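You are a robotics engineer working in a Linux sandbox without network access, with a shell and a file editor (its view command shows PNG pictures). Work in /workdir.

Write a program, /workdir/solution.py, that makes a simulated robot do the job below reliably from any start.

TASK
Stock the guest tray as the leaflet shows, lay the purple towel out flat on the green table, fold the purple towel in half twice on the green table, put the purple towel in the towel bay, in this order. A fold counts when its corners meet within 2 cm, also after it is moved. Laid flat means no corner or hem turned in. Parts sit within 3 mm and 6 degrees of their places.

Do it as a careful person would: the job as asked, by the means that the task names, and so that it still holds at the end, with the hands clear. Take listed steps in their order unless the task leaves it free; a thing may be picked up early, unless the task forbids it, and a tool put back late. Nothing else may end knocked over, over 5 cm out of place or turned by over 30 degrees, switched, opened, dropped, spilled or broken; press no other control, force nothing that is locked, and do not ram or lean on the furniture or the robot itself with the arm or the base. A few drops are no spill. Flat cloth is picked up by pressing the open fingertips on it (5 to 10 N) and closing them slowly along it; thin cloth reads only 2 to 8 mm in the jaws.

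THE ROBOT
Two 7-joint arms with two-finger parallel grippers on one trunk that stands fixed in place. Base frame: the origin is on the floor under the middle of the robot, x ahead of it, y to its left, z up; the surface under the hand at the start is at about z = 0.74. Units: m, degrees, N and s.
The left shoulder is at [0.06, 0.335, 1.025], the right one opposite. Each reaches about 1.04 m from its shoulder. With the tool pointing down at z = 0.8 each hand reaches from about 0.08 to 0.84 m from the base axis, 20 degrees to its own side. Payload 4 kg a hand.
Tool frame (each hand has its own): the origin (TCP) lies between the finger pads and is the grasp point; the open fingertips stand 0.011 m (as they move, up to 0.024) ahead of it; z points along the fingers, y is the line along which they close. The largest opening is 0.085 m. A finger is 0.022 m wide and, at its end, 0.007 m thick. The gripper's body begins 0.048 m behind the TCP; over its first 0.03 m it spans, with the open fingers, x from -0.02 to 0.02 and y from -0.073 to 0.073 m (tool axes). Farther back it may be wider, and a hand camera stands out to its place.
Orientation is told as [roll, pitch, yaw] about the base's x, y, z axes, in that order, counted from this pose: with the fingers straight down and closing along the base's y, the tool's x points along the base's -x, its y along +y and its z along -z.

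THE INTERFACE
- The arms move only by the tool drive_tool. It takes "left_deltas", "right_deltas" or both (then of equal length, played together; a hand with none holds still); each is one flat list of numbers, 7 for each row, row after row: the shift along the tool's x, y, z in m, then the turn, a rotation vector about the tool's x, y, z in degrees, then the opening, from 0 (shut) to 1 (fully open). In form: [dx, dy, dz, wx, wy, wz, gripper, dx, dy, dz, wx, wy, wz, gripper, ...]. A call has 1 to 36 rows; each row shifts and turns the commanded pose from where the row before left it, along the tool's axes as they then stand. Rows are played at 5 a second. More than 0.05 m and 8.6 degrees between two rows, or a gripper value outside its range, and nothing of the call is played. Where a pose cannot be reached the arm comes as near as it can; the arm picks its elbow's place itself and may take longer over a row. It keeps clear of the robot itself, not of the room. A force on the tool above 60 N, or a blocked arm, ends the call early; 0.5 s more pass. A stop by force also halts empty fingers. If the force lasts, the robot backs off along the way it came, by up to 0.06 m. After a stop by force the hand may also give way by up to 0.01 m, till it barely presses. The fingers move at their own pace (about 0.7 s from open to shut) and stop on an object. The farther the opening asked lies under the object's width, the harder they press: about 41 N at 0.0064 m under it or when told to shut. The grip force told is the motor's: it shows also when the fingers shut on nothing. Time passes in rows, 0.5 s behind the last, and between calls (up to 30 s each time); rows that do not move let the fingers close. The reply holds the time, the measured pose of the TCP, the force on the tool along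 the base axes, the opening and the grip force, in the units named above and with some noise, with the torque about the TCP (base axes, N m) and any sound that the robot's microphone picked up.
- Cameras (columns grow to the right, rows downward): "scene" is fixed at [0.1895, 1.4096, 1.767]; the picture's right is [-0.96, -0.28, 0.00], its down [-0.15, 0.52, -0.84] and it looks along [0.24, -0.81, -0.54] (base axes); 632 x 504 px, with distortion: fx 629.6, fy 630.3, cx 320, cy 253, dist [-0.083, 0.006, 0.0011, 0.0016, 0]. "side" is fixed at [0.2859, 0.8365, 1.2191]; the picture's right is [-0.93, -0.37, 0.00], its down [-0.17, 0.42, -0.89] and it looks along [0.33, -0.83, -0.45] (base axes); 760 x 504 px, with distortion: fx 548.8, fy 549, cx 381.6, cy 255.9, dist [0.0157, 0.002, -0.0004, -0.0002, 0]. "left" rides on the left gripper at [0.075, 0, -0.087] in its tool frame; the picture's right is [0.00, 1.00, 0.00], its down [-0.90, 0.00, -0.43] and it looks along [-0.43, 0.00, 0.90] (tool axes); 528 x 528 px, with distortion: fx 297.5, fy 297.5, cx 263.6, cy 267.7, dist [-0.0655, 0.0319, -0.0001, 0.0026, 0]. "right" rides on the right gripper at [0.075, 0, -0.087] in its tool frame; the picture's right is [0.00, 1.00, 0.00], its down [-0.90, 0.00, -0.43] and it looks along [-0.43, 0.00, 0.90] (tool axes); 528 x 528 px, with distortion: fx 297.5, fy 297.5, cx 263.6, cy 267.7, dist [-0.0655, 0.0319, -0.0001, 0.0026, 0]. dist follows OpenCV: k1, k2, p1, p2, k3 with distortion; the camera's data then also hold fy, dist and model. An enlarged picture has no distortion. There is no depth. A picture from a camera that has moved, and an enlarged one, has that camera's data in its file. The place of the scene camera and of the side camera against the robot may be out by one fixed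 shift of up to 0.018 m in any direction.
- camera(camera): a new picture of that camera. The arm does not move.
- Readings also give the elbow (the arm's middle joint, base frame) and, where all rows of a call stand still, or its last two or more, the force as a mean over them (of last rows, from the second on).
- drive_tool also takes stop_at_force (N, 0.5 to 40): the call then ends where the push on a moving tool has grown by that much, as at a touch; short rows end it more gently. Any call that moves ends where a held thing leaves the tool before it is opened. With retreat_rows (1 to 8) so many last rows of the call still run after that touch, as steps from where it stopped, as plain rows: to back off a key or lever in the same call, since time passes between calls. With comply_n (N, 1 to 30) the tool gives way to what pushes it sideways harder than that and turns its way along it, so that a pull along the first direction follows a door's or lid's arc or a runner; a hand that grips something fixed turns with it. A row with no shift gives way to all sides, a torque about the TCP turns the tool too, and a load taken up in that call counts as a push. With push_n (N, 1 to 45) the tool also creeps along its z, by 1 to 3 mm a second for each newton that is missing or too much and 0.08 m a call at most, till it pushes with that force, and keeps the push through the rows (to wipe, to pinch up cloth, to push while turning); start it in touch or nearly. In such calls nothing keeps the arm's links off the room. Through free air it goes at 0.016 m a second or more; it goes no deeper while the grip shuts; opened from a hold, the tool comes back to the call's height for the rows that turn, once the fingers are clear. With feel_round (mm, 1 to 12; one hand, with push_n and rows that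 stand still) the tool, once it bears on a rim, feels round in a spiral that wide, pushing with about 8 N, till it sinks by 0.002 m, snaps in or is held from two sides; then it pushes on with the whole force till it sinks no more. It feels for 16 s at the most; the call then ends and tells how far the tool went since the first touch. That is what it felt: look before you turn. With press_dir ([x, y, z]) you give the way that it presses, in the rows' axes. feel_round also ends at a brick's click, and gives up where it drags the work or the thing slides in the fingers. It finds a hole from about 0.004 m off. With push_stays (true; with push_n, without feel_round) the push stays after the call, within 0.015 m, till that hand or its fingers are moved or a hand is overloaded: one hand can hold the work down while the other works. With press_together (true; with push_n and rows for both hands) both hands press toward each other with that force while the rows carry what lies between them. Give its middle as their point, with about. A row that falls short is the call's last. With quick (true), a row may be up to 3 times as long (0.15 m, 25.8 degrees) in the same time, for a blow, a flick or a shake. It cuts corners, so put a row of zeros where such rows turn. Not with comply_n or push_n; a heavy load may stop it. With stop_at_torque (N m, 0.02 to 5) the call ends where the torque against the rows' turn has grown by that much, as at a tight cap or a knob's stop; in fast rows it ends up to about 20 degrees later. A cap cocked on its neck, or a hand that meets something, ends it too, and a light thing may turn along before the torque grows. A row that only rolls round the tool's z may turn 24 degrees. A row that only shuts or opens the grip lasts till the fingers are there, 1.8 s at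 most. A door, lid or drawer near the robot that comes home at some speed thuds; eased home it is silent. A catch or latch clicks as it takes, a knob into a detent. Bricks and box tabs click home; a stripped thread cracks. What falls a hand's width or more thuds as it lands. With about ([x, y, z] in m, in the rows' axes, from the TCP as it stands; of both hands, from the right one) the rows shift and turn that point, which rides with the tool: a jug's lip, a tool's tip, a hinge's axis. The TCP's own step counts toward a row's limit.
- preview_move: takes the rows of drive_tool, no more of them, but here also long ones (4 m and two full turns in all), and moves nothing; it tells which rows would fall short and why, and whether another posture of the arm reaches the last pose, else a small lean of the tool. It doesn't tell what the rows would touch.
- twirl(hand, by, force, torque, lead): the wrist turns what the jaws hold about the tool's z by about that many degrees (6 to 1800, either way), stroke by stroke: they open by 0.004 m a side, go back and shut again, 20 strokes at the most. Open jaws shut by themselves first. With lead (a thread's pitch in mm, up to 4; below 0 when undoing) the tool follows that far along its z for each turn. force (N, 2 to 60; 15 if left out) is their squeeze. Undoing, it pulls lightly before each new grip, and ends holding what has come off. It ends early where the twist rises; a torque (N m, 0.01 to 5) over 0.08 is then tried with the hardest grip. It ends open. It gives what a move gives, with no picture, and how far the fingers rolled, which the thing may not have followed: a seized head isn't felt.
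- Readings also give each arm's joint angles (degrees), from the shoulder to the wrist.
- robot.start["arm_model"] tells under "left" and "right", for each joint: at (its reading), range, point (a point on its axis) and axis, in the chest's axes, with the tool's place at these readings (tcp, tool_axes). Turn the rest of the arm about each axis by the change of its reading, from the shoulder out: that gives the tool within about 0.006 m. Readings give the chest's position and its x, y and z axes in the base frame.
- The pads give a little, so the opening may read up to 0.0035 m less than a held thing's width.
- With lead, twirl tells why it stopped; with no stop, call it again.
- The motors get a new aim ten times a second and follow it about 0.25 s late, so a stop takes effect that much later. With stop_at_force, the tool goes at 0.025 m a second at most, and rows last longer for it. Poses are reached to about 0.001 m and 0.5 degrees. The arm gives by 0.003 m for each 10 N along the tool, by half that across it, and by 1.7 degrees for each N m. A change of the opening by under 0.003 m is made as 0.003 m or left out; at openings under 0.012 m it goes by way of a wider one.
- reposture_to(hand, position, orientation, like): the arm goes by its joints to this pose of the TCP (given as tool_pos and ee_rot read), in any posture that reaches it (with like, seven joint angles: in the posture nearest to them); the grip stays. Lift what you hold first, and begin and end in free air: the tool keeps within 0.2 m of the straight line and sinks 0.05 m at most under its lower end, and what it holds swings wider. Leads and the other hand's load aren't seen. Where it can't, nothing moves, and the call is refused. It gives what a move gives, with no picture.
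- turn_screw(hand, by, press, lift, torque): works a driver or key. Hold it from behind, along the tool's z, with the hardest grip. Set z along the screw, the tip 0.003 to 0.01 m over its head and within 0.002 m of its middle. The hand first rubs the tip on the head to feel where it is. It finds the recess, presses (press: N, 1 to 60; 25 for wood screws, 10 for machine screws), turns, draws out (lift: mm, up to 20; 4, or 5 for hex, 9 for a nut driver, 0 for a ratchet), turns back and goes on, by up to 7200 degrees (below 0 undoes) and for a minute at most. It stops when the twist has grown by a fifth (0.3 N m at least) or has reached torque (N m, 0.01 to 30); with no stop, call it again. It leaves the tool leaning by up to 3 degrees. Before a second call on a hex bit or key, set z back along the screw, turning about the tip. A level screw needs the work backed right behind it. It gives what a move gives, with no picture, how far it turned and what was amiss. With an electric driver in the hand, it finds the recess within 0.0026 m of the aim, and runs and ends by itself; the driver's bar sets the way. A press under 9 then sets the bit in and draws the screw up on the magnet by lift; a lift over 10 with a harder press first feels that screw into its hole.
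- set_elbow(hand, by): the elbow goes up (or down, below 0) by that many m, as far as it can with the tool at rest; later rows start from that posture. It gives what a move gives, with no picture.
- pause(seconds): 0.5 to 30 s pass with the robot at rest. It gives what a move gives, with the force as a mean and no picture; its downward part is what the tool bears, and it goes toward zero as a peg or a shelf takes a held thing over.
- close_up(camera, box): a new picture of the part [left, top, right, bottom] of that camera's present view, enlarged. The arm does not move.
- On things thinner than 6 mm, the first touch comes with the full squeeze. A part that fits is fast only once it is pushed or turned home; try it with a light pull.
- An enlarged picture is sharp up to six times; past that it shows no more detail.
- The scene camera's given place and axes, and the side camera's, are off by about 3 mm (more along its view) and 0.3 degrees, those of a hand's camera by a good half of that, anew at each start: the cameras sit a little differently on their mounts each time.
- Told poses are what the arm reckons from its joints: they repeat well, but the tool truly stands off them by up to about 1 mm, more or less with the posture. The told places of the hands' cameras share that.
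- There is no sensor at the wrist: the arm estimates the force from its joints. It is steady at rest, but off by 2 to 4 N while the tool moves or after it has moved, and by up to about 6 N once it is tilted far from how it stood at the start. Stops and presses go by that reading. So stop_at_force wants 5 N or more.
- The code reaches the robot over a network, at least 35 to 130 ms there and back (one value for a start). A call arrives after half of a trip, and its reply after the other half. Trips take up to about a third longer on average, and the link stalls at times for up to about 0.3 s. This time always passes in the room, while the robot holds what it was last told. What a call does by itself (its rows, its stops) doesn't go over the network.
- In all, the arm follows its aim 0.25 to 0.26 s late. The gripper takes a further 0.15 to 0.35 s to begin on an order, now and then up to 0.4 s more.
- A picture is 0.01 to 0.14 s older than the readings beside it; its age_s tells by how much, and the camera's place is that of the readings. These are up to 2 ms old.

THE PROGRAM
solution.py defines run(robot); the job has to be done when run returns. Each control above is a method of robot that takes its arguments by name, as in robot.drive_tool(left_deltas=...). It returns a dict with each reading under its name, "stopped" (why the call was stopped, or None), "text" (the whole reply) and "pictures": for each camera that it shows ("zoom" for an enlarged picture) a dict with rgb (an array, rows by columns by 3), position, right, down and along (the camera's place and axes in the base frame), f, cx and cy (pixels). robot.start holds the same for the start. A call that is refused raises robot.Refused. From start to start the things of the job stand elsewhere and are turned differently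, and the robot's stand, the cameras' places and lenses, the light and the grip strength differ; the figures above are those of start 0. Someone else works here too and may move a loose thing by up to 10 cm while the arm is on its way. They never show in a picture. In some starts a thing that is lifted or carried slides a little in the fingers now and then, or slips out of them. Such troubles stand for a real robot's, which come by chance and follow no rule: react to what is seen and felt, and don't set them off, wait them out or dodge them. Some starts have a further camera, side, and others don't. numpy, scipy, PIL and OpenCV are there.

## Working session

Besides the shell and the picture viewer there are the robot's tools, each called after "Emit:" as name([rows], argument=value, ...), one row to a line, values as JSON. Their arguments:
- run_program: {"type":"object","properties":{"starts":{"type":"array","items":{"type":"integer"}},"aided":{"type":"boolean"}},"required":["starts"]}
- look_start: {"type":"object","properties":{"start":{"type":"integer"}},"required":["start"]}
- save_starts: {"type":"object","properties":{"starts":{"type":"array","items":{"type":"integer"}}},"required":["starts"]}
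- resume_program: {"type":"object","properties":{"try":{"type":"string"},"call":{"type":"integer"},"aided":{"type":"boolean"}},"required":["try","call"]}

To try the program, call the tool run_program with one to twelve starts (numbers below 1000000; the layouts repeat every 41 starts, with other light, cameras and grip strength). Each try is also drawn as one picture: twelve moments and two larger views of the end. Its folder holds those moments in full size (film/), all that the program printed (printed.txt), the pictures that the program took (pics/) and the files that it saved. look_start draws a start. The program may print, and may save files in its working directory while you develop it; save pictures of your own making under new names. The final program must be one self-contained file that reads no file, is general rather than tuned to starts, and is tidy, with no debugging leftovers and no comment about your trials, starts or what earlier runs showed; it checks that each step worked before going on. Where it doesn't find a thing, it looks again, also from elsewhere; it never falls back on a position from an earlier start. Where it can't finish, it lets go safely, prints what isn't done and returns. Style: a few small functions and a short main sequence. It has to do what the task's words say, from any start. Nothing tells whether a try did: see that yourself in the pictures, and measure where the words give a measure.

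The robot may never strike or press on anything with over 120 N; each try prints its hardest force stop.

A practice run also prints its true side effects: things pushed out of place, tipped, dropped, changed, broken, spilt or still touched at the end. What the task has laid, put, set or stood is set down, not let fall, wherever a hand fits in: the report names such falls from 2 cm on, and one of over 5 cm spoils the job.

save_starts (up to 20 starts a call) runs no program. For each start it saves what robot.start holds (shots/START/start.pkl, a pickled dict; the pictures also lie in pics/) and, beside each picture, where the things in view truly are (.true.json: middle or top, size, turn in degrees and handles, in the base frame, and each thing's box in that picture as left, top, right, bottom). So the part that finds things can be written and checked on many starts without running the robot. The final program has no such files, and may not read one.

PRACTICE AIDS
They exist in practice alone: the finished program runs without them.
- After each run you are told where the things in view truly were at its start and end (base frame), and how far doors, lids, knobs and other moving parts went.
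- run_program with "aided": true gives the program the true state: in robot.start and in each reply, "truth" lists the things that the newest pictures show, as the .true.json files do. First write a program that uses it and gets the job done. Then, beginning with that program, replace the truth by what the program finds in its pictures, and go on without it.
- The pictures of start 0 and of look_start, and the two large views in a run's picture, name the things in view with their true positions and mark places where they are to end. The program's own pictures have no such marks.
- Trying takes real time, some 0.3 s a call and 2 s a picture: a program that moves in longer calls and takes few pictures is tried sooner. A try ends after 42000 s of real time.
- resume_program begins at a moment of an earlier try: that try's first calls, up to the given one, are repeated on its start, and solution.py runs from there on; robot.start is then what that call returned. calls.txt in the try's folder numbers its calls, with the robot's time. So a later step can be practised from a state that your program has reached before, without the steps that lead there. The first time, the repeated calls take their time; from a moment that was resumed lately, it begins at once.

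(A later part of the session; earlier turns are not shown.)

```bash
cd /workdir && cat src/g_parts.py src/y_dev.py
```

```text
# ---------------------------------------------------------------- stocking the tray

NUDGES = np.array([(0, 0, 0), (0, 0, 0), (1, 0, 0), (0, 1, 0), (-1, 0, 0), (0, -1, 0), (1, -1, 0), (-1, 1, 0), (1, 1, 0), (-1, -1, 0)]) * 0.0007
CORNER_FIRST = [(-3, 4, 12), (-3, -2, 12), (3, -2.5, 12), (3, -5, 11), (2, -8, 6), (0, -11, 0)]  # outward, up (mm), lean


def tidied(part, frame):
    """A fitted pose made exact where the part plainly stands level. A round part keeps its spin, or is given one."""
    rotation = frame[:3, :3]
    if not part.shape.symmetry and lies(frame):
        rotation = turn(Z, heading(rotation[:, 2])) @ turn(Y, tilt_of(frame))
    elif not part.shape.symmetry:
        rotation = turn(swing(part.frame[:3, 2], rotation[:, 2])) @ part.frame[:3, :3]
    if tilt_of(frame) < 3:
        rotation = turn(swing(rotation[:, 2], Z)) @ rotation
    return pose(place(frame, part.shape.middle), rotation) @ pose(-part.shape.middle)


def hollowness(shape, frame, view):
    """Above zero if the view shows a rim where the shape has one, below if it shows a closed face there."""
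    points, normals, on_rim = outline(shape, frame, view)
    seen = on_rim & view.sees(points)
    return nearest_edges(view, view.project(points[seen]), normals[seen], seen[seen], 2)[1].mean() - 0.23 if seen.any() else 0


def either_way_up(scene, part, view):
    """The fit of the part near where it was, end for end if that matches better."""
    shape, fits = part.shape.bare(), []
    ends = (0,) if part.shape in (BOX, SOAP) else (0, 180)
    for guess, end in zip(rocked(shape, part.frame, np.outer(ends, part.frame[:3, 1])), ends):
        score, frame = match(shape, [guess], [view], 0.012, LOOSE, scene.others(part))
        fits.append((score + hollowness(shape, frame, view) - 0.03 * bool(end), score, frame))
    note('close', part.name, [np.round(f[:2], 2).tolist() for f in fits], show(max(fits, key=by_score)[2]))  #dev
    return max(fits, key=by_score)[1:]


def close_look(scene, hand, part, tool, opening):
    """Hover at a pose and fit the part from there. One that rests on the table or board is fitted as just that."""
    park(scene, hand.other)
    travel(scene, hand, tool, min(opening, JAWS)).arrive()
    view, shape = scene.look(hand), part.shape.bare()
    score, frame = either_way_up(scene, part, view)
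    middle = place(frame, shape.middle)
    floor = TABLE + (BOARD.size[2] if scene.board.covers(middle) else 0)
    rolls = (0, 90) if shape.symmetry and lies(frame) else (0,)
    levels = [resting(shape, levelled(frame[:3, :3] @ turn(Z, roll)), middle, floor) for roll in rolls]
    level_score, level = match(shape, levels, [view], 0.008, (5, 5, 0.1, 0.1, 0.1, 10))
    note('  level', round(level_score, 2), show(level), truly(scene, part, level))  #dev
    if level_score > score - 0.06:
        score, frame = level_score, level
    keep(view, part.name + '_close', [(part.shape, frame)])  #dev
    part.lost = score < (SURE if shape.label else 0.5)
    if part.lost:
        raise Trouble(f'the {part.name} is no longer where it was')
    part.frame = tidied(part, frame)
    return view


def find_label(scene, hand, part):
    """Look at a standing bottle from one side after another; tells whether its label has been seen."""
    misfit = np.zeros(360)
    for _ in range(4):
        planner = Planner(scene, part)
        tools = [part.frame @ grip for grip, width in grips(part, 0)
                 if np.isfinite(planner.cost(hand, part.frame @ grip, width, PICK_ROOM))]
        if not tools:
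            break
        tool = min(tools, key=lambda tool: abs(angle_between(tool[:3, 0], -part.frame[:3, 1]) - 35))
        view = close_look(scene, hand, part, backed(tool), part.shape.size[0] + PICK_ROOM)
        if tilt_of(part.frame) > 1:
            break
        misfit += label_misfit(part.shape, part.frame[:3, 3], view)
        part.frame = pose(part.frame[:3, 3], turn(Z, misfit.argmin()))
        note('label', show(part.frame), truly(scene, part, part.frame))  #dev
        if angle_between(flat(view.position - part.middle), -part.frame[:3, 1]) < 80:
            return True
    return False


def squeeze(hand, part, width):
    """Close on a part no harder than it takes: a toothbrush box would be crushed by jaws that shut."""
    hand.grip(width - (0.0045 if part.shape is BOX else 0.0028))
    if hand.reading('grip_force') < 9:
        hand.grip(hand.opening - 0.0032)
    if abs(hand.reading('width') - width) > 0.004 or not hand.holds():
        raise Trouble(f'the fingers missed the {part.name}')


def pick(scene, part, plan, replan):
    """Hover over the part, look again, take hold of it and queue the lift."""
    hand = plan.hand
    for _ in range(3):
        hover = backed(part.frame @ plan.grip)
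        expected = part.frame
        close_look(scene, hand, part, hover, plan.width + PICK_ROOM)
        if angle_between(expected[:3, 2], part.frame[:3, 2]) > 45:
            raise Trouble(f'the {part.name} lies the other way round')
        if np.isinf(Planner(scene, part).cost(hand, part.frame @ plan.grip, plan.width, PICK_ROOM)):
            plan = replan()
        if plan is None or plan.hand is not hand:
            raise Trouble(f'the {part.name} lies otherwise than it seemed')
        error = inverse(hover) @ backed(part.frame @ plan.grip)
        if np.linalg.norm(error[:3, 3]) < 0.03 and np.linalg.norm(rotvec(error[:3, :3])) < 25:
            break
    grasp = part.frame @ plan.grip
    hand.go(backed(grasp, BACK_OFF - 0.015), min(plan.width + PICK_ROOM, JAWS), 0.015).play()
    if hand.go(grasp, stride=0.005).play(stop_at_force=10):
        raise Trouble(f'the fingers met something over the {part.name}')
    squeeze(hand.go(grasp), part, plan.width)
    note('grip', part.name, plan.width, hand.reading('width'), hand.reading('grip_force'), rel(hand.measured(), grasp, grasp[:3, :3]), hand.reading('joint angles'))  #dev
    error = inverse(hand.aim) @ grasp  # the jaws make up for the rest of the arm's error
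    hand.load, hand.held = part, pose(error[:3, 3] * (1, 0, 1), turn(Y, rotvec(error[:3, :3])[1])) @ inverse(plan.grip)
    part.seated = False
    DEV['fresh'] = True  #dev
    hand.shift(0.024 * (part.frame[:3, 2] if tilt_of(part.frame) < 20 else Z), stride=0.012)
    return plan


def look_in_hand(hand, view):
    """Find how the held part sits in the jaws: where it was, unless it has clearly slid. Tells whether it was found."""
    tool, shape = hand.aim, hand.load.shape.bare()
    axes, expected = tool[:3, :3], tool @ hand.held
    score, frame = match(shape, [expected], [view], 0.002, (2, 0.6, 0.05, 0.4, 0.4, 0.3), axes=axes)
    slid = [moved(tool @ pose(rotation=turn(Y, angle)) @ hand.held, -Z * drop)
            for angle in range(-15, 16, 3) for drop in np.arange(0, 0.013, 0.002)]
    slid_score, slid_frame = match(shape, slid, [view], 0.003, (2, 0.6, 2, 0.5, 3, 0.5), axes=axes)
    note('in hand', hand.load.name, round(score, 2), rel(frame, expected, axes), '| slid', round(slid_score, 2), rel(slid_frame, expected, axes))  #dev
    note('   exp', truly(None, hand.load, expected), 'fit', truly(None, hand.load, frame)[9:27], 'slid', truly(None, hand.load, slid_frame)[9:27])  #dev
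    if slid_score > score + 0.08 + 0.008 * angle_between(slid_frame[:3, 2], frame[:3, 2]):
        note('SLID')  #dev
        score, frame = slid_score, slid_frame
    if score > 0.35:
        hand.held = inverse(tool) @ frame
    hand.load.frame = tool @ hand.held
    return score > 0.35


def lower(hand, goal, force=7, beyond=0.008):
    """Go down until the held part bears on something; tells how far above the goal it ended."""
    hand.go(moved(goal, -beyond * Z), stride=0.002).play(stop_at_force=force)
    return ((hand.aim - goal) @ hand.held)[2, 3]


def release(hand):
    """Open the jaws a little and queue the way back."""
    hand.load.frame = hand.aim @ hand.held
    hand.load = None
    hand.grip(hand.reading('width') + PUT_ROOM)
    hand.go(backed(hand.aim), stride=0.022)


def set_down(scene, hand, goal):
    """Carry the held part to a pose on the table and leave it there."""
    part = hand.load
    travel(scene, hand, moved(goal @ inverse(hand.held), 0.022 * Z)).arrive()
    view = scene.look(hand)
    keep(view, part.name + '_relay', [(part.shape, hand.aim @ hand.held)])  #dev
    look_in_hand(hand, view)
    tool = goal @ inverse(hand.held)
    hand.go(moved(tool, 0.008 * Z), stride=0.007).play()
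    above = lower(hand, tool, beyond=tool[2, 3] - TABLE)
    note('set down', round(above * 1000, 1), hand.reading('force'))  #dev
    if above > 0.01:
        raise Trouble(f'something is in the way of the {part.name}')
    release(hand)
    part.frame = goal


def put_aside(scene, hand):
    """Set the held part down on a free spot of the table, upright if the grip allows it."""
    part, grip = hand.load, inverse(hand.held)
    planner = Planner(scene, part)
    for tip, spot in itertools.product([np.eye(3), levelled((hand.aim @ hand.held)[:3, :3])], relay_spots(scene, part)):
        goals = [resting(part.shape, turn(Z, yaw) @ tip, spot, TABLE) for yaw in range(0, 360, 15)]
        costs = [planner.cost(hand, goal @ grip, hand.reading('width'), PUT_ROOM) + abs(hand.unwound(goal @ grip) - hand.yaw) / 400
                 for goal in goals]
        if np.isfinite(min(costs)):
            return set_down(scene, hand.shift(0.025 * Z, stride=0.012), goals[np.argmin(costs)])


def sight_tray(scene, view, spot):
    """Fit the tray anew, so that a spot on its top (mm) is just where this view shows it."""
    rest = view.without(part for part in scene.parts if part.seated or part is scene.arms.right.load)
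    score, frame = match(TRAY, [scene.tray.frame], [rest], 0.01, (5, 5, 0.5, 0.1, 0.1, 2))
    note('tray', round(score, 2), show(frame), 'moved', mm(10 * (frame - scene.tray.frame)[:2, 3]))  #dev
    if score < 0.36 + 20 * distance(frame[:3, 3], scene.tray.frame[:3, 3]):
        raise Trouble('the tray is no longer where it was')
    spot = np.array([*spot, TRAY_TOP]) / 1000
    seen = view.on_level(view.project(place(frame, spot)), TABLE + spot[2])
    scene.tray.frame = pose(seen, turn(Z, heading(frame[:3, 0]))) @ pose(-spot)


def sight_seat(scene, hand):
    """Fit the held part and the tray in one picture, so that they share the camera's errors."""
    view = scene.look(hand)
    found = look_in_hand(hand, view.without(part for part in scene.parts if part.seated and part.shape is hand.load.shape))
    keep(view, hand.load.name + '_seat', [(hand.load.shape, hand.load.frame), (TRAY, scene.tray.frame)])  #dev
    if not found:
        raise Trouble(f'the {hand.load.name} has shifted in the fingers')
    sight_tray(scene, view, hand.load.seat[:2])


def corner_first(scene, hand, home, attempt):
    """Lean a box over its slot, and queue the rest: a corner dips in, slides into the slot's corner, and the box is righted."""
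    part, planner = hand.load, Planner(scene, hand.load)
    ways = []
    for side in (X + Y, X - Y, Y - X, -X - Y):
        corner, mouth = side * part.shape.size / 2, home @ hand.held @ pose(Z * part.depth)
        way = [mouth @ pose(corner + (side * out + Z * up) / 1000, turn(np.cross(Z, side), lean)) @ pose(-corner) @ inverse(hand.held)
               for out, up, lean in CORNER_FIRST]
        ways.append((planner.cost(hand, way[2], hand.reading('width'), 0), way))
    ways = [way for cost, way in sorted(ways, key=by_score) if np.isfinite(cost)] or [[moved(home, Z * (part.depth + 0.003))]]
    note('   corners', len(ways), len(ways[0]))  #dev
    first, *rest = ways[attempt % len(ways)]
    hand.go(first, stride=0.012).play()
    for tool in rest:
        hand.go(tool, stride=0.01)


def seat(scene, hand, spin):
    """Lower the held part into its seat in small steps; where it catches on the rim, look and try again."""
    part = hand.load

    def over(height, nudge=(0, 0, 0)):
        foot = moved(scene.seat(part) @ spin, Z * (part.depth + height) + flat(hand.aim[:3, :3] @ nudge))
        return foot @ inverse(hand.held)

    planned = over(-part.depth)
    travel(scene, hand, over(0.018)).arrive()
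    sight_seat(scene, hand)
    for attempt, nudge in enumerate(NUDGES):
        home = over(-part.depth)
        turned = angle_between(home[:3, 2], planned[:3, 2]) > 4
        if turned and np.isinf(Planner(scene, part).cost(hand, home, hand.reading('width'), PUT_ROOM)):
            raise Trouble(f'the {part.name} has turned in the fingers')
        hand.go(over(0.008), stride=0.006).play()
        sight_seat(scene, hand)
        home = over(-part.depth, nudge)
        if part.shape is BOX:
            corner_first(scene, hand, home, attempt)
        else:
            for height in (0.005, 0.003):
                hand.go(over(height, nudge)).play()
            hand.go(over(0.0015, nudge))
        if fault(part): lower(hand.go(over(0.0015, np.array([0.003, 0, 0]) * DEV['rng'].choice((1, -1)))), over(-part.depth), 9); return release(hand)  #dev
        above = lower(hand, home)
        note('lowered', part.name, round(above * 1000, 1), rel(hand.aim @ hand.held, home @ hand.held, hand.aim[:3, :3]), hand.reading('force'), hand.reading('joint angles'))  #dev
        if 0.0015 < above < 0.7 * part.depth:
            above = lower(hand, home, 11)
            note('  again', round(above * 1000, 1))  #dev
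        if above < -0.0065:
            raise Trouble(f'there is nothing under the {part.name}')
        if above < 0.45 * part.depth:
            return release(hand)
        if above > 0.7 * part.depth and part.shape is not BOX:
            hand.held = inverse(hand.aim) @ moved(hand.aim @ hand.held, Z * (part.depth - above))
        hand.shift(Z * max(0.004, part.depth - above), stride=0.004)
    raise Trouble(f'the {part.name} would not go into its seat')


def check_seated(scene, hand, part):
    """Look from two places whether the part is in its seat, and not perched on the rim or cocked."""
    views, sideways = [scene.look(hand)], hand.aim[:3, 1]
    toward_shoulder = np.sign(sideways @ (hand.shoulder - hand.aim[:3, 3]))
    travel(scene, hand, within_reach(hand, moved(hand.aim, 0.07 * toward_shoulder * sideways + 0.04 * Z))).play()
    views.append(scene.look(hand))
    home = pose(scene.seat(part)[:3, 3], levelled(part.frame[:3, :3]))
    deep = part.depth > 0.01
    shape, cocked = part.shape.bare(above=part.depth * deep), 1 if deep else 4
    score, frame = match(shape, [home], views, 0.003, (2, 2, 0.5, 0.5, 0.5, 3))
    perched = [moved(home, Z * part.depth * share) for share in ((0, 1) if deep else (0, 0.5, 1))]
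    rival = match(shape, perched, views, 0.005, (3, 3, 2, cocked, cocked, 3))
    note('check seated/free', round(score, 2), round(rival[0], 2))  #dev
    if rival[0] > score + 0.06:
        score, frame = rival
    off = place(frame, shape.middle) - place(home, shape.middle)
    note('check', part.name, round(score, 2), mm(off * 10), round(tilt_of(frame), 1), truly(scene, part, frame))  #dev
    for k, view in enumerate(views): keep(view, part.name + '_check%d' % k, [(part.shape, home)])  #dev
    part.seated = score > LIKELY and tilt_of(frame) < 4.5 and np.linalg.norm(flat(off)) < 0.004 and off[2] < 0.4 * part.depth
    part.frame = home if part.seated else frame
    if not part.seated:
        raise Trouble(f'the {part.name} does not sit in its place')


def relay(scene, part):
    """Stand a part where the right hand can take it on from, or else turn it so that it can be stood up."""
    def choose():
        planner = Planner(scene, part)
        return planner.to_relay() or (planner.to_turn_over() if tilt_of(part.frame) > 45 else None)

    plan = choose()
    if plan is None:
        part.lost = True
        raise Trouble(f'neither hand can get at the {part.name}')
    note('relay', part.name, plan.hand.name, round(plan.cost, 2), show(plan.goal), 'grip', show(plan.grip))  #dev
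    plan = pick(scene, part, plan, choose)
    set_down(scene, plan.hand, plan.goal)


def seating_plan(scene, part):
    """How the right hand can take the part to its seat from where it stands, if it can."""
    part.frame = tidied(part, part.frame)
    if tilt_of(part.frame) > 1 or part.shape.label and not find_label(scene, scene.arms.right, part):
        return None
    return Planner(scene, part).to_seat(part.frame)


def stock(scene, part):
    """Bring one part to its seat: by way of a relay spot, unless the right hand can take it as it stands."""
    left, right = scene.arms.hands
    scene.update(part, [scene.look(left)])
    for thing in (scene.tray, part):
        if thing.lost:
            raise Trouble(f'the {thing.name} is not to be seen')
    for _ in range(4):
        if plan := seating_plan(scene, part):
            break
        relay(scene, part)
    else:
        raise Trouble(f'the {part.name} could not be stood up')
    note('seat', part.name, round(plan.cost, 2), 'grip', show(plan.grip))  #dev
    plan = pick(scene, part, plan, lambda: Planner(scene, part).to_seat(part.frame))
    seat(scene, right, pose(rotation=scene.seat(part)[:3, :3].T @ plan.goal[:3, :3]))
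    right.play()
    check_seated(scene, right, part)
import time, pickle, traceback  #dev
DEV = {'n': 0, 't0': time.time(), 'scene': None, 'last': {}}  #dev
def show(T):  #dev
    return '%s yaw %.1f tilt %.1f' % (np.round(T[:3, 3] * 1000, 1), heading(T[:3, 0]), angle_between(T[:3, 2], Z))  #dev
def note(*a):  #dev
    s = DEV['scene']  #dev
    if s: print('[%d %.0f %.0f]' % (DEV['n'], s.arms.latest['clock'], time.time() - DEV['t0']), *a, file=open('log.txt', 'a'), flush=True)  #dev
def watch(scene):  #dev
    DEV['rng'] = np.random.default_rng(int(abs(sum(scene.arms.latest['left_tool_pos'])) * 1e4)); DEV['scene'] = scene; call = scene.arms.call  #dev
    def spy(control, **k):  #dev
        DEV['n'] += 1; r = call(control, **k)  #dev
        if control == 'camera': DEV['shot'] = r['pictures'][k['camera']]  #dev
        for t in r.get('truth') or []:  #dev
            if 'centre' in t:  #dev
                old = DEV['last'].setdefault(t['name'], []); held = [h.load.name for h in scene.arms.hands if h.load]  #dev
                if old and min(distance(o, t['centre']) for o in old) > 0.01 and not held and DEV['n'] > 3 and 'towel' not in t['name']: note('TRUTH moved', t['name'], t['centre'], t.get('yaw'), t.get('tilt'))  #dev
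                old.append(t['centre'])  #dev
        DEV['truth'] = r.get('truth') or DEV.get('truth'); DEV['all'] = (DEV.get('all', []) + [(DEV['n'], r.get('truth'))] * (control == 'camera'))[-6:]  #dev
        return r  #dev
    scene.arms.call = spy  #dev
def truly(scene, part, frame):  #dev
    m = place(frame, part.shape.middle); ts = [t for t in DEV.get('truth') or [] if 'centre' in t and 'size' in t and abs(t['size'][0] - part.shape.size[0]) < 0.0016 and abs(t['size'][2] - part.shape.size[2]) < 0.002]  #dev
    if not ts: return ''  #dev
    t = min(ts, key=lambda t: distance(m, t['centre'])); return 'TRUE err %s yaw %s tilt %s z %s' % (np.round((m - t['centre']) * 1000, 1), t['yaw'], t['tilt'], t['centre'][2])  #dev
def keep(view, name, items):  #dev
    s = DEV['scene']  #dev
    pickle.dump(dict(truth=DEV.get('truth'), widths={h.name: h.reading('width') for h in s.arms.hands}, rgb=np.uint8(np.clip(view.rgb * 200, 0, 255)), position=view.position, matrix=view.matrix, free=np.packbits(view.free), items=[([k for k, v in globals().items() if v is a][0], b) for a, b in items], held={h.name: h.held for h in s.arms.hands}, tools={h.name: h.measured() for h in s.arms.hands}), open('v%03d_%s.pkl' % (DEV['n'], name.replace(' ', '')), 'wb'))  #dev
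def rel(F, E, axes):  #dev
    return '%s r%s' % (np.round((F[:3, 3] - E[:3, 3]) @ axes * 1000, 1), np.round(rotvec(F[:3, :3] @ E[:3, :3].T) @ axes, 1))  #dev
def dump(scene):  #dev
    pickle.dump(dict(all=DEV.get('all'), latest={k: v for k, v in scene.arms.latest.items() if k != 'pictures'}, things=[(t.name, t.frame, t.lost, getattr(t, 'seated', None)) for t in [scene.tray, scene.board, scene.leaflet, *scene.parts]], holders=[t.frame for t in scene.holders], maps=[np.packbits(m > 0) for m in (scene.table, scene.bare, scene.towel)], mounts={h.name: m for h, m in scene.mounts.items()}, balances={h.name: m for h, m in scene.balances.items()}), open('s%03d.pkl' % DEV['n'], 'wb'))  #dev
def tnote(tag, what=None, views=None):  #dev
    s = DEV['scene']  #dev
    if not s: return  #dev
    if DEV['film'] and not views and (DEV['film'] is True or tag in DEV['film']):  #dev
        p = s.arms.robot.start['pictures']; cam = 'side' if 'side' in p else 'scene'; p = p[cam]  #dev
        low = min(s.arms.hands, key=lambda h: h.aim[2, 3]).aim[:3, 3]; c = np.array([p['right'], p['down'], p['along']]) @ (low - (0, 0, 0.04) - p['position'])  #dev
        u, v, h = p['f'] * c[0] / c[2] + p['cx'], p['f'] * c[1] / c[2] + p['cy'], p['f'] * 0.15 / c[2]; H, W = p['rgb'].shape[:2]  #dev
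        with suppress(Trouble): cv2.imwrite('t%03d_%s.jpg' % (DEV['n'], tag.replace(' ', '')), cv2.resize(s.arms.call('close_up', camera=cam, box=[int(max(0, u - 1.3 * h)), int(max(0, v - h)), int(min(W, u + 1.3 * h)), int(min(H, v + h))])['pictures']['zoom']['rgb'][..., 2::-1], (416, 320), interpolation=cv2.INTER_AREA))  #dev
    t = [t for t in DEV.get('truth') or [] if t['name'] == 'purple towel' and 'own_corners' in t]  #dev
    note('TOWEL', tag, *([np.int32(np.round(what.corners[:, :2] * 1000)).tolist(), np.int32(what.lengths * 1000), round(what.area, 4)] if views else [what or '']))  #dev
    if t: note('   true', np.int32(np.round(np.array(t[0]['own_corners']) * 1000)).tolist(), t[0]['lies_open'], t[0]['top_z'])  #dev
    if views: pickle.dump(dict(true=t and t[0]['own_corners'], towel=GRID[s.towel].mean(0), views=[(np.uint8(np.clip(v.rgb * 200, 0, 255)), v.position, v.matrix, np.packbits(v.free)) for v in views]), open('w%03d.pkl' % DEV['n'], 'wb'))  #dev
    if views:  #dev
        c = what.middle; g = c + np.arange(0.2, -0.2, -0.001)[:, None, None] * X + np.arange(0.2, -0.2, -0.001)[:, None] * Y + 0.01 * Z  #dev
        im = np.uint8(np.clip(overhead(views, [v.rgb * v.free[..., None] for v in views], g[..., None, :].repeat(1, 2)[:, :, 0]) if 0 else sum(sample(v.rgb * v.free[..., None], v.project(g)) for v in views) / np.maximum(sum(v.sees(g) * 1.0 for v in views), 1)[..., None], 0, 1) * 255).copy()  #dev
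        px = lambda q: (int(200 - (q[1] - c[1]) * 1000), int(200 - (q[0] - c[0]) * 1000))  #dev
        for q in what.corners: cv2.circle(im, px(q), 3, (255, 255, 0), 1)  #dev
        for q in (t[0]['own_corners'] if t else []): cv2.circle(im, px(q), 2, (255, 0, 0), -1)  #dev
        cv2.imwrite('t%03d_%s.jpg' % (DEV['n'], tag), im[..., ::-1])  #dev
def fault(part):  #dev
    if part.shape in (DISH, LID) and DEV['rng'].random() < DEV['faults'] and not DEV.get(part.name): DEV[part.name] = 1; note('INJECT fault', part.name); return True  #dev
def inject(arms, options):  #dev
    for hand in arms.hands:  #dev
        if DEV.get('fresh') and isinstance(hand.load, Part) and hand.rows:  #dev
            DEV['fresh'] = False; k = int(DEV['rng'].integers(5, 15)); n = DEV.setdefault('slips ' + hand.load.name, [0])  #dev
            if DEV['rng'].random() < DEV['slips'] and len(hand.rows) > k + 1 and n[0] < 2:  #dev
                n[0] += 1; rows = hand.rows[:k] + [r[:6] + [min(1, r[6] + 0.15)] for r in hand.rows[k:k + 2]]; hand.opening = rows[-1][6] * JAWS  #dev
                arms.call('drive_tool', **{hand.name + '_deltas': [float(v) for r in rows for v in r]}); hand.resume()  #dev
                note('INJECT slip', hand.load.name, 'row', k, show(hand.aim @ hand.held)); raise Trouble('injected slip')  #dev
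def mm(a): return np.int32(np.round(np.array(a) * 1000)).tolist()  #dev
```

```bash
cd /workdir && cat src/h_towel.py
```

```text
# ---------------------------------------------------------------- the towel

SIDE, LAYER = 0.317, 0.006
BITE = 0.05  # how far the jaws are open when they come down on an edge
OUTSIDE = 0.004  # how far outside an edge the outer finger comes down
FLAP = 0.045  # how far a pinched edge unrolls when it is let go
SKEWS = (0.015, 0.001)  # how far the left and the right corner are led to the right in the first fold
LAYING_LEANS = sorted((max(along - 10, 2 * (10 - along)) + 3 * abs(across), along, across)
                      for along in range(-20, 41, 5) for across in range(-18, 19, 6))
PACKET = Shape([prism(175, 100, 0, 0, 120)], [], None, 180)  # the folded towel, hanging from the jaws


@dataclass
class Outline:
    """The towel from above. Its corners run far left, near left, near right, far right."""
    corners: np.ndarray
    area: float
    rim: np.ndarray

    @property
    def middle(self):
        return self.corners.mean(0)

    @property
    def lengths(self):
        return np.linalg.norm(self.corners - np.roll(self.corners, -1, axis=0), axis=1)

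    def ends(self, side):
        return self.corners[side % 4], self.corners[(side + 1) % 4]

    def outward(self, side):
        first, last = self.ends(side)
        return np.cross(unit(last - first), Z)

    def edge(self, point, outward):
        """How far out the towel reaches on a finger's breadth, along the line through a point."""
        near = self.rim[abs((self.rim - point) @ np.cross(Z, outward)) < 0.011]
        return point + outward * ((near - point) @ outward).max()

    def shown_in(self, view, height):
        """Whether the towel still ends here, as far as the view tells."""
        inward = 0.012 * unit(self.middle - self.rim)
        inside, outside = self.rim + Z * height + inward, self.rim + Z * height - inward
        purple = view.coloured(TOWEL_COLOUR)
        agree = (sample(purple, view.project(inside)) - sample(purple, view.project(outside)))[view.sees(inside) & view.sees(outside)]
        note('shown', len(agree), round(float(agree.mean()), 2))  #dev
        return agree.sum() >= 0.6 * len(agree)

    def measures(self, depth, width, tolerance):
        """Whether it is a full rectangle of this size."""
        diagonals = np.linalg.norm(self.corners[:2] - self.corners[2:], axis=1)
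        return (abs(self.lengths - (depth, width, depth, width)).max() < tolerance and np.ptp(diagonals) < 2 * tolerance
                and abs(self.area - depth * width) < tolerance * (depth + width))


LEFT, NEAR, RIGHT, FAR = range(4)


@dataclass
class Pinch:
    """One hand's hold on an edge of the towel: the outer finger comes down beside it, the inner one on it."""
    hand: Hand
    edge: np.ndarray
    outward: np.ndarray
    sense: int  # on which side the hand's camera is
    width: float
    layers: int = 1

    def tool(self, tips, outward=None, tilt=0):
        """The pose with the shut fingertips at this point."""
        outward = self.outward if outward is None else outward
        return backed(tool_pose(tips, heading(outward) + 90 * self.sense, np.cross(Z, outward) * tilt), tip_ahead(0))

    @property
    def flap(self):
        """How much of the towel comes into the jaws."""
        return self.width - OUTSIDE

    def closing(self, width):
        """The pose at this opening with the inner finger on its spot and the outer one low over the table."""
        tilt = np.radians(5 * self.layers)
        tilt = min(tilt, 0.003 * self.layers / max(width, 0.001))
        inner = self.edge - self.outward * self.flap + Z * (0.0035 * self.layers)
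        middle = inner + (self.outward * np.cos(tilt) - Z * np.sin(tilt)) * width / 2
        return backed(self.tool(middle, tilt=np.degrees(tilt)), tip_ahead(width) - tip_ahead(0))

    @property
    def start(self):
        return self.closing(self.width)


def sharpened(corner, neighbours, rim):
    """Where the two edges meet that run from a rounded corner toward its neighbours."""
    normals, offsets = [], []
    for neighbour in neighbours:
        along = unit(neighbour - corner)
        ahead, aside = (rim - corner) @ along, (rim - corner) @ (-along[1], along[0])
        near = rim[(0.008 < ahead) & (ahead < 0.045) & (abs(aside) < 0.007)]
        if len(near) < 10:
            return corner
        normals.append(np.linalg.svd(near - near.mean(0))[2][1])
        offsets.append(normals[-1] @ near.mean(0))
    meeting = np.linalg.lstsq(normals, offsets, rcond=None)[0]
    return meeting if distance(meeting, corner) < 0.008 else corner


def trace(scene, views, height):
    """The outline, in these views, of the towel with its edges at this height."""
    steps = np.arange(-0.3, 0.3, 0.001)
    points = GRID[scene.towel].mean(0) + steps[:, None, None] * X + steps[:, None] * Y + height * Z
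    patch = largest(overhead(views, [view.coloured(TOWEL_COLOUR) for view in views], points) > 0.6)
    if patch.sum() < 5000:
        raise Trouble('the towel is not to be seen')
    patch = ndimage.binary_fill_holes(patch)
    rim = points[ndimage.binary_dilation(patch) & ~patch][:, :2]
    hull = cv2.approxPolyDP(cv2.convexHull(np.float32(rim)), 0.001, True)[:, 0]
    rough = np.array(max(itertools.combinations(hull, 4), key=lambda four: cv2.contourArea(np.array(four))), float)
    rough = np.roll(rough, -rough.sum(1).argmax(), axis=0)
    corners = [sharpened(rough[i], rough[[i - 1, i - 3]], rim) for i in range(4)]
    return Outline(np.insert(corners, 2, TABLE, axis=1), patch.sum() * 1e-6, np.insert(rim, 2, TABLE, axis=1))


def look_at_towel(scene, layers):
    """Look down on the towel with both cameras."""
    for _ in range(2):
        if not scene.towel.any():
            raise Trouble('the towel is not to be seen')
        middle = GRID[scene.towel].mean(0)
        for hand in scene.arms.hands:
            over = tool_pose(flat(middle) + (0, 0.145 * hand.side, 1.06), 90 * hand.side)
            travel(scene, hand, within_reach(hand, over), JAWS)
        scene.arms.play()
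        views = [scene.look(hand) for hand in scene.arms.hands]
        scene.map_table(views)
        if scene.towel.any() and distance(GRID[scene.towel].mean(0), middle) < 0.06:
            break
    outline = trace(scene, views, LAYER * layers)
    tnote('look', outline, views)  #dev
    return outline


def together(goals, stride=0.02):
    """Queue straight moves that the hands begin and end together."""
    rows = max(len(hand.path(hand.aim, hand.yaw, goal, stride)[0]) for hand, goal in goals.items())
    for hand, goal in goals.items():
        hand.go(goal, rows=rows)


def take(scene, pinches, outline=None):
    """Press the open fingertips down, and draw the outer finger in while the inner one holds still."""
    for pinch in pinches:
        travel(scene, pinch.hand, backed(pinch.start, 0.06), pinch.width)
    scene.arms.play()
    for pinch in pinches:
        pinch.hand.arrive()
    if outline and not outline.shown_in(scene.look(pinch.hand), LAYER * pinch.layers):
        raise Trouble('the towel is no longer where it was')
    together({pinch.hand: moved(pinch.start, 0.002 * Z) for pinch in pinches})
    scene.arms.play()
    for pinch in pinches:
        widths = pinch.width * np.clip(np.arange(13, -4, -1) / 11, 0, 1)
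        offset = pinch.hand.aim @ inverse(pinch.start)
        for leading, width in zip(widths[1:], widths):
            pinch.hand.step(offset @ pinch.closing((leading + width) / 2), width)
    scene.arms.play(push_n=7)
    tnote('pinched', [(p.hand.name, p.hand.reading('width'), p.hand.reading('force'), np.round(p.hand.aim[:3, 3], 4), round((p.edge - place(p.hand.aim, 0.024 * Z)) @ p.outward, 4), p.hand.reading('joint angles')) for p in pinches])  #dev
    if any(pinch.hand.reading('width') < min(0.0026 * pinch.layers, 0.008) for pinch in pinches):
        raise Trouble('the fingers missed the towel')


def let_go(scene, hands, *strokes):
    """Open the jaws in strokes, each a shift of the hands and an opening, and rise."""
    for hand in hands:
        for shift, width in strokes:
            start, opening = hand.aim, max(hand.opening, hand.reading('width'))
            for part in (1 / 4, 2 / 4, 3 / 4, 1, 1):
                hand.step(within_reach(hand, moved(start, shift * part)), opening + (width - opening) * part)
        for rise, stride in ((0.03, 0.01), (0.05, 0.025)):
            hand.go(within_reach(hand, moved(hand.aim, rise * Z)), stride=stride)
    scene.arms.play()
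    tnote('let go')  #dev


def unroll(scene, hands, onward):
    """Let go of an edge that has been turned over: it is curled up in the jaws, and has to unroll onward."""
    let_go(scene, hands, (-0.018 * onward, 0.043), (0.045 * onward + 0.004 * Z, 0.06))


def hem_pinches(scene, outline, side, insets, width):
    """Both hands' holds on the near or far hem, so far from its left and right end."""
    ends = sorted(outline.ends(side), key=lambda corner: -corner[1])
    along, outward = unit(ends[0] - ends[1]), outline.outward(side)
    return [Pinch(hand, outline.edge(end - along * inset * hand.side, outward), outward, hand.side * int(np.sign(outward[0])), width)
            for hand, end, inset in zip(scene.arms.hands, ends, insets)]


def flat_spot(scene):
    """The pose of the square of table where the spread towel has most room and both hands reach it."""
    free = scene.table
    for thing in (scene.tray, scene.board, scene.leaflet):
        free = free & ~np.asarray(thing.covers(GRID))
    room = np.minimum(ndimage.distance_transform_edt(free) * CELL, 0.035)
    room += 0.1 * np.minimum(ndimage.distance_transform_edt(~scene.tray.covers(GRID)) * CELL, 0.1)
    middles, best = GRID[::2, ::2].reshape(-1, 3), (-np.inf, None)
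    square = np.array([turn(Z, yaw) @ (0.5, at, 0) for yaw in range(0, 360, 90) for at in np.arange(-0.5, 0.5, 0.1)]) * SIDE
    for yaw in range(-20, 21, 5):
        cells = (middles[:, None] + square @ turn(Z, yaw).T - GRID[0, 0])[..., 1::-1] / CELL
        worth = sample(np.float32(room), cells).min(1) - 1e-4 * abs(yaw) - 0.02 * middles[:, 0]
        for hand in scene.arms.hands:
            far, near = (np.linalg.norm(flat(middles + turn(Z, yaw) @ (ahead, 0.13 * hand.side, 0) - hand.shoulder), axis=1)
                         for ahead in (0.14, -0.12))
            worth -= np.maximum(far - 0.7, 0) + np.maximum(0.29 - near, 0)
        best = max(best, (worth.max(), pose(middles[worth.argmax()], turn(Z, yaw))), key=by_score)
    note('flat spot', round(best[0], 4), show(best[1]))  #dev
    return best[1]


def draw_out(scene, outline, lift):
    """Take the near hem with both hands and draw the towel out over the table, if need be after lifting it clear."""
    spot, insets = flat_spot(scene), (0.02, 0.02) if lift else (0.06, 0.016)
    pinches = hem_pinches(scene, outline, NEAR, insets, BITE if lift else 0.047)
    take(scene, pinches)
    span = min(distance(pinches[0].edge, pinches[1].edge) + 0.01, SIDE - sum(insets) - 0.004)
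    hanging = SIDE - BITE

    def carry(back, height, stride):
        tips = [(SIDE / 2 - back, (insets[1] - insets[0] + span * hand.side) / 2, height) for hand in scene.arms.hands]
        together({pinch.hand: within_reach(pinch.hand, pinch.tool(place(spot, tip), -spot[:3, 0], 90 * max(height - 0.03, 0)))
                  for pinch, tip in zip(pinches, tips)}, stride)

    together({pinch.hand: moved(pinch.hand.aim, 0.02 * Z) for pinch in pinches}, 0.01)
    if lift:
        carry(SIDE / 2 - place(inverse(spot), outline.middle)[0], hanging + 0.03, 0.025)
        carry(-0.015, hanging + 0.03, 0.025)
        carry(-0.015, hanging + 0.01, 0.025)
        carry(hanging - 0.025, 0.03, 0.02)
    carry(hanging, 0.03, 0.012)
    carry(hanging, 0.015, 0.012)
    scene.arms.play()
    tnote('laid')  #dev
    let_go(scene, scene.arms.hands, (0 * Z, 0.05))


def lay_flat(scene):
    """Draw the towel out till it lies flat, and tell its outline."""
    for attempt in range(5):
        outline = look_at_towel(scene, 1)
        if outline.measures(SIDE, SIDE, 0.018):
            return outline
        draw_out(scene, outline, lift=attempt > 0)
    raise Trouble('the towel does not lie flat')


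def turn_over(scene, pinches, targets, height):
    """Carry the pinched edge in an arc, till the fingertips stand over the targets at this height."""
    starts = [place(pinch.hand.aim, tip_ahead(0) * Z) for pinch in pinches]
    for angle in np.linspace(0, np.pi, 17)[1:]:
        part, rise = (1 - np.cos(angle)) / 2, Z * (0.105 * np.sin(angle) + height)
        together({pinch.hand: pinch.tool(start + ((target - start) * part + rise) * angle / np.pi)
                  for pinch, start, target in zip(pinches, starts, targets)}, 0.04)
    scene.arms.play()
    tnote('turned')  #dev


def fold_toward(scene):
    """The first fold, once the towel lies flat: both hands lay the far hem on the near one.

    The upper layer goes a little to the right, since it gains on the lower one in the second fold.
    """
    outline = lay_flat(scene)
    pinches = hem_pinches(scene, outline, FAR, (0.016, 0.016), BITE)
    take(scene, pinches, outline)
    onward = outline.outward(NEAR)
    right = np.cross(Z, onward)
    targets = [corner - onward * FLAP + right * (0.016 * hand.side + skew)
               for hand, corner, skew in zip(scene.arms.hands, outline.ends(NEAR), SKEWS)]
    turn_over(scene, pinches, targets, 0.022)
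    unroll(scene, scene.arms.hands, onward)


def ease(obstacles, pinch, tools):
    """How well a hand gets to these poses: clear of everything, and well within its reach."""
    points = hand_points(round(1000 * pinch.width))
    gap = min(min(obstacles.gaps(place(tool, points))[1:], default=1) for tool in tools)
    _, spans, _, _, windings = zip(*map(pinch.hand.posture, tools))
    strain = 0.1 * max(max(spans) - 0.66, 0) + 1e-4 * max(np.abs(windings).max() - 120, 0)
    return min(gap, 0.02) - strain - sum(not pinch.hand.reaches(tool) for tool in tools)


def fold_across(scene):
    """The second fold: one hand lays the left end on the right one, so that the near corners meet."""
    outline = look_at_towel(scene, 2)
    if not outline.measures(SIDE / 2, SIDE, 0.04):
        raise Trouble('the towel is not folded in half')
    outward = np.cross(outline.outward(NEAR), Z)
    left, right = (outline.edge(corner - 0.012 * outline.outward(NEAR), outward * side)
                   for corner, side in zip(outline.ends(NEAR), (1, -1)))
    edge = outline.edge(np.mean(outline.ends(LEFT), axis=0), outward)
    target = edge - outward * ((2 * edge - left - right) @ outward - FLAP - 0.001)
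    options = [Pinch(hand, edge, outward, sense, BITE, 2) for hand in scene.arms.hands for sense in (1, -1)]
    obstacles = Obstacles(scene)
    pinch = max(options, key=lambda option: ease(obstacles, option, [option.start, option.tool(target + 0.03 * Z)]))
    park(scene, pinch.hand.other)
    take(scene, [pinch], outline)
    turn_over(scene, [pinch], [target], 0.034)
    unroll(scene, [pinch.hand], -outward)


def laying(pinch, outline, tips, outward):
    """The poses that lay the hanging towel down till the fingertips are over a point, and what their leans cost."""
    hanging = (pinch.edge - outline.edge(pinch.edge, -pinch.outward)) @ pinch.outward - pinch.flap
    yaw, way, cost = heading(outward) + 90 * pinch.sense, [], 0
    for ahead, height in [(-hanging, hanging + 0.05), (-hanging, hanging + 0.02), (-0.03, 0.045), (0, 0.02)]:
        for awkwardness, along, across in LAYING_LEANS:
            lean = along * np.cross(Z, outward) + across * outward
            tool = backed(tool_pose(tips + outward * ahead + Z * height, yaw, lean), tip_ahead(0))
            if pinch.hand.reaches(tool):
                break
        way.append(tool)
        cost += awkwardness
    return way, cost


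def plan_stowing(scene, outline):
    """The best hold on the folded towel's open end, the way it then points in the bay, and the poses that lay it there."""
    hand, obstacles = scene.arms.right, Obstacles(scene)
    outward = unit(np.mean(outline.ends(RIGHT), axis=0) - np.mean(outline.ends(LEFT), axis=0))
    edge = outline.edge(outline.middle + 0.01 * outline.outward(NEAR), outward)
    options = []
    for sense, quarter in itertools.product((1, -1), range(4)):
        pinch = Pinch(hand, edge, outward, sense, 0.078, 4)
        tips = (edge - outward * (pinch.flap - 0.008) - outline.middle) @ turn(Z, heading(outward))
        laid = scene.bay @ pose(rotation=turn(Z, 90 * quarter))
        way, leaning = laying(pinch, outline, place(laid, tips), laid[:3, 0])
        turning = abs(hand.unwound(way[0]) - hand.unwound(pinch.start))
        options.append((ease(obstacles, pinch, [pinch.start, *way]) - 2e-5 * turning - 5e-5 * leaning, pinch, laid[:3, 0], way))
    note('stow options', [round(float(o[0]), 4) for o in options], [np.int32(yaw_and_lean(t)[1] @ pose(rotation=turn(Z, heading(max(options, key=by_score)[2])))[:3, :2]).tolist() for t in max(options, key=by_score)[3]])  #dev
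    return max(options, key=by_score)[1:]


def lies_in_bay(scene):
    """Look down on the bay, find the tray again, and tell whether the towel lies within the bay's walls."""
    hand, middle = scene.arms.right, scene.bay[:3, 3]
    travel(scene, hand, within_reach(hand, tool_pose(middle + 0.28 * Z, heading(middle - hand.shoulder))), JAWS).arrive()
    view = scene.look(hand)
    sight_tray(scene, view, BAY)
    if sample(view.coloured(TOWEL_COLOUR), view.project(place(scene.bay, loop(150, 150, 40, 15)))).mean() < 0.3:
        return False
    scene.map_table([view])
    outline = trace(scene, [view], 0.02)
    tnote('stowed', outline, [view])  #dev
    note('in bay', mm(place(inverse(scene.bay), outline.rim).min(0)), mm(place(inverse(scene.bay), outline.rim).max(0)))  #dev
    if abs(place(inverse(scene.bay), outline.rim)).max() > 0.106:
        raise Trouble('the towel lies over the wall of the bay')
    return True


def stow(scene):
    """Take the folded towel by its open end, which keeps the layers together, and lay it into the bay spine first."""
    hand = scene.arms.right
    if lies_in_bay(scene):
        return
    outline = look_at_towel(scene, 4)
    if not outline.measures(SIDE / 2, SIDE / 2, 0.035):
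        raise Trouble('the towel is not folded in half twice')
    pinch, onward, way = plan_stowing(scene, outline)
    park(scene, hand.other)
    take(scene, [pinch], outline)
    for tool in laying(pinch, outline, pinch.edge - pinch.outward * pinch.flap, pinch.outward)[0][::-1]:
        hand.go(tool, stride=0.018)
    hand.play()
    tnote('lifted')  #dev
    hand.load, hand.held, scene.towel = Thing('towel', PACKET), np.eye(4), np.zeros_like(scene.towel)
    travel(scene, hand, way[0]).play()
    tnote('over')  #dev
    for tool in way[1:]:
        hand.go(tool, stride=0.015)
    hand.play()
    tnote('in')  #dev
    hand.load = None
    let_go(scene, [hand], (0.025 * onward + 0.005 * Z, 0.06))
    note('bay', show(scene.bay), 'outward', np.round(onward, 2))  #dev
    if not lies_in_bay(scene):
        raise Trouble('the towel has not reached the bay')
```

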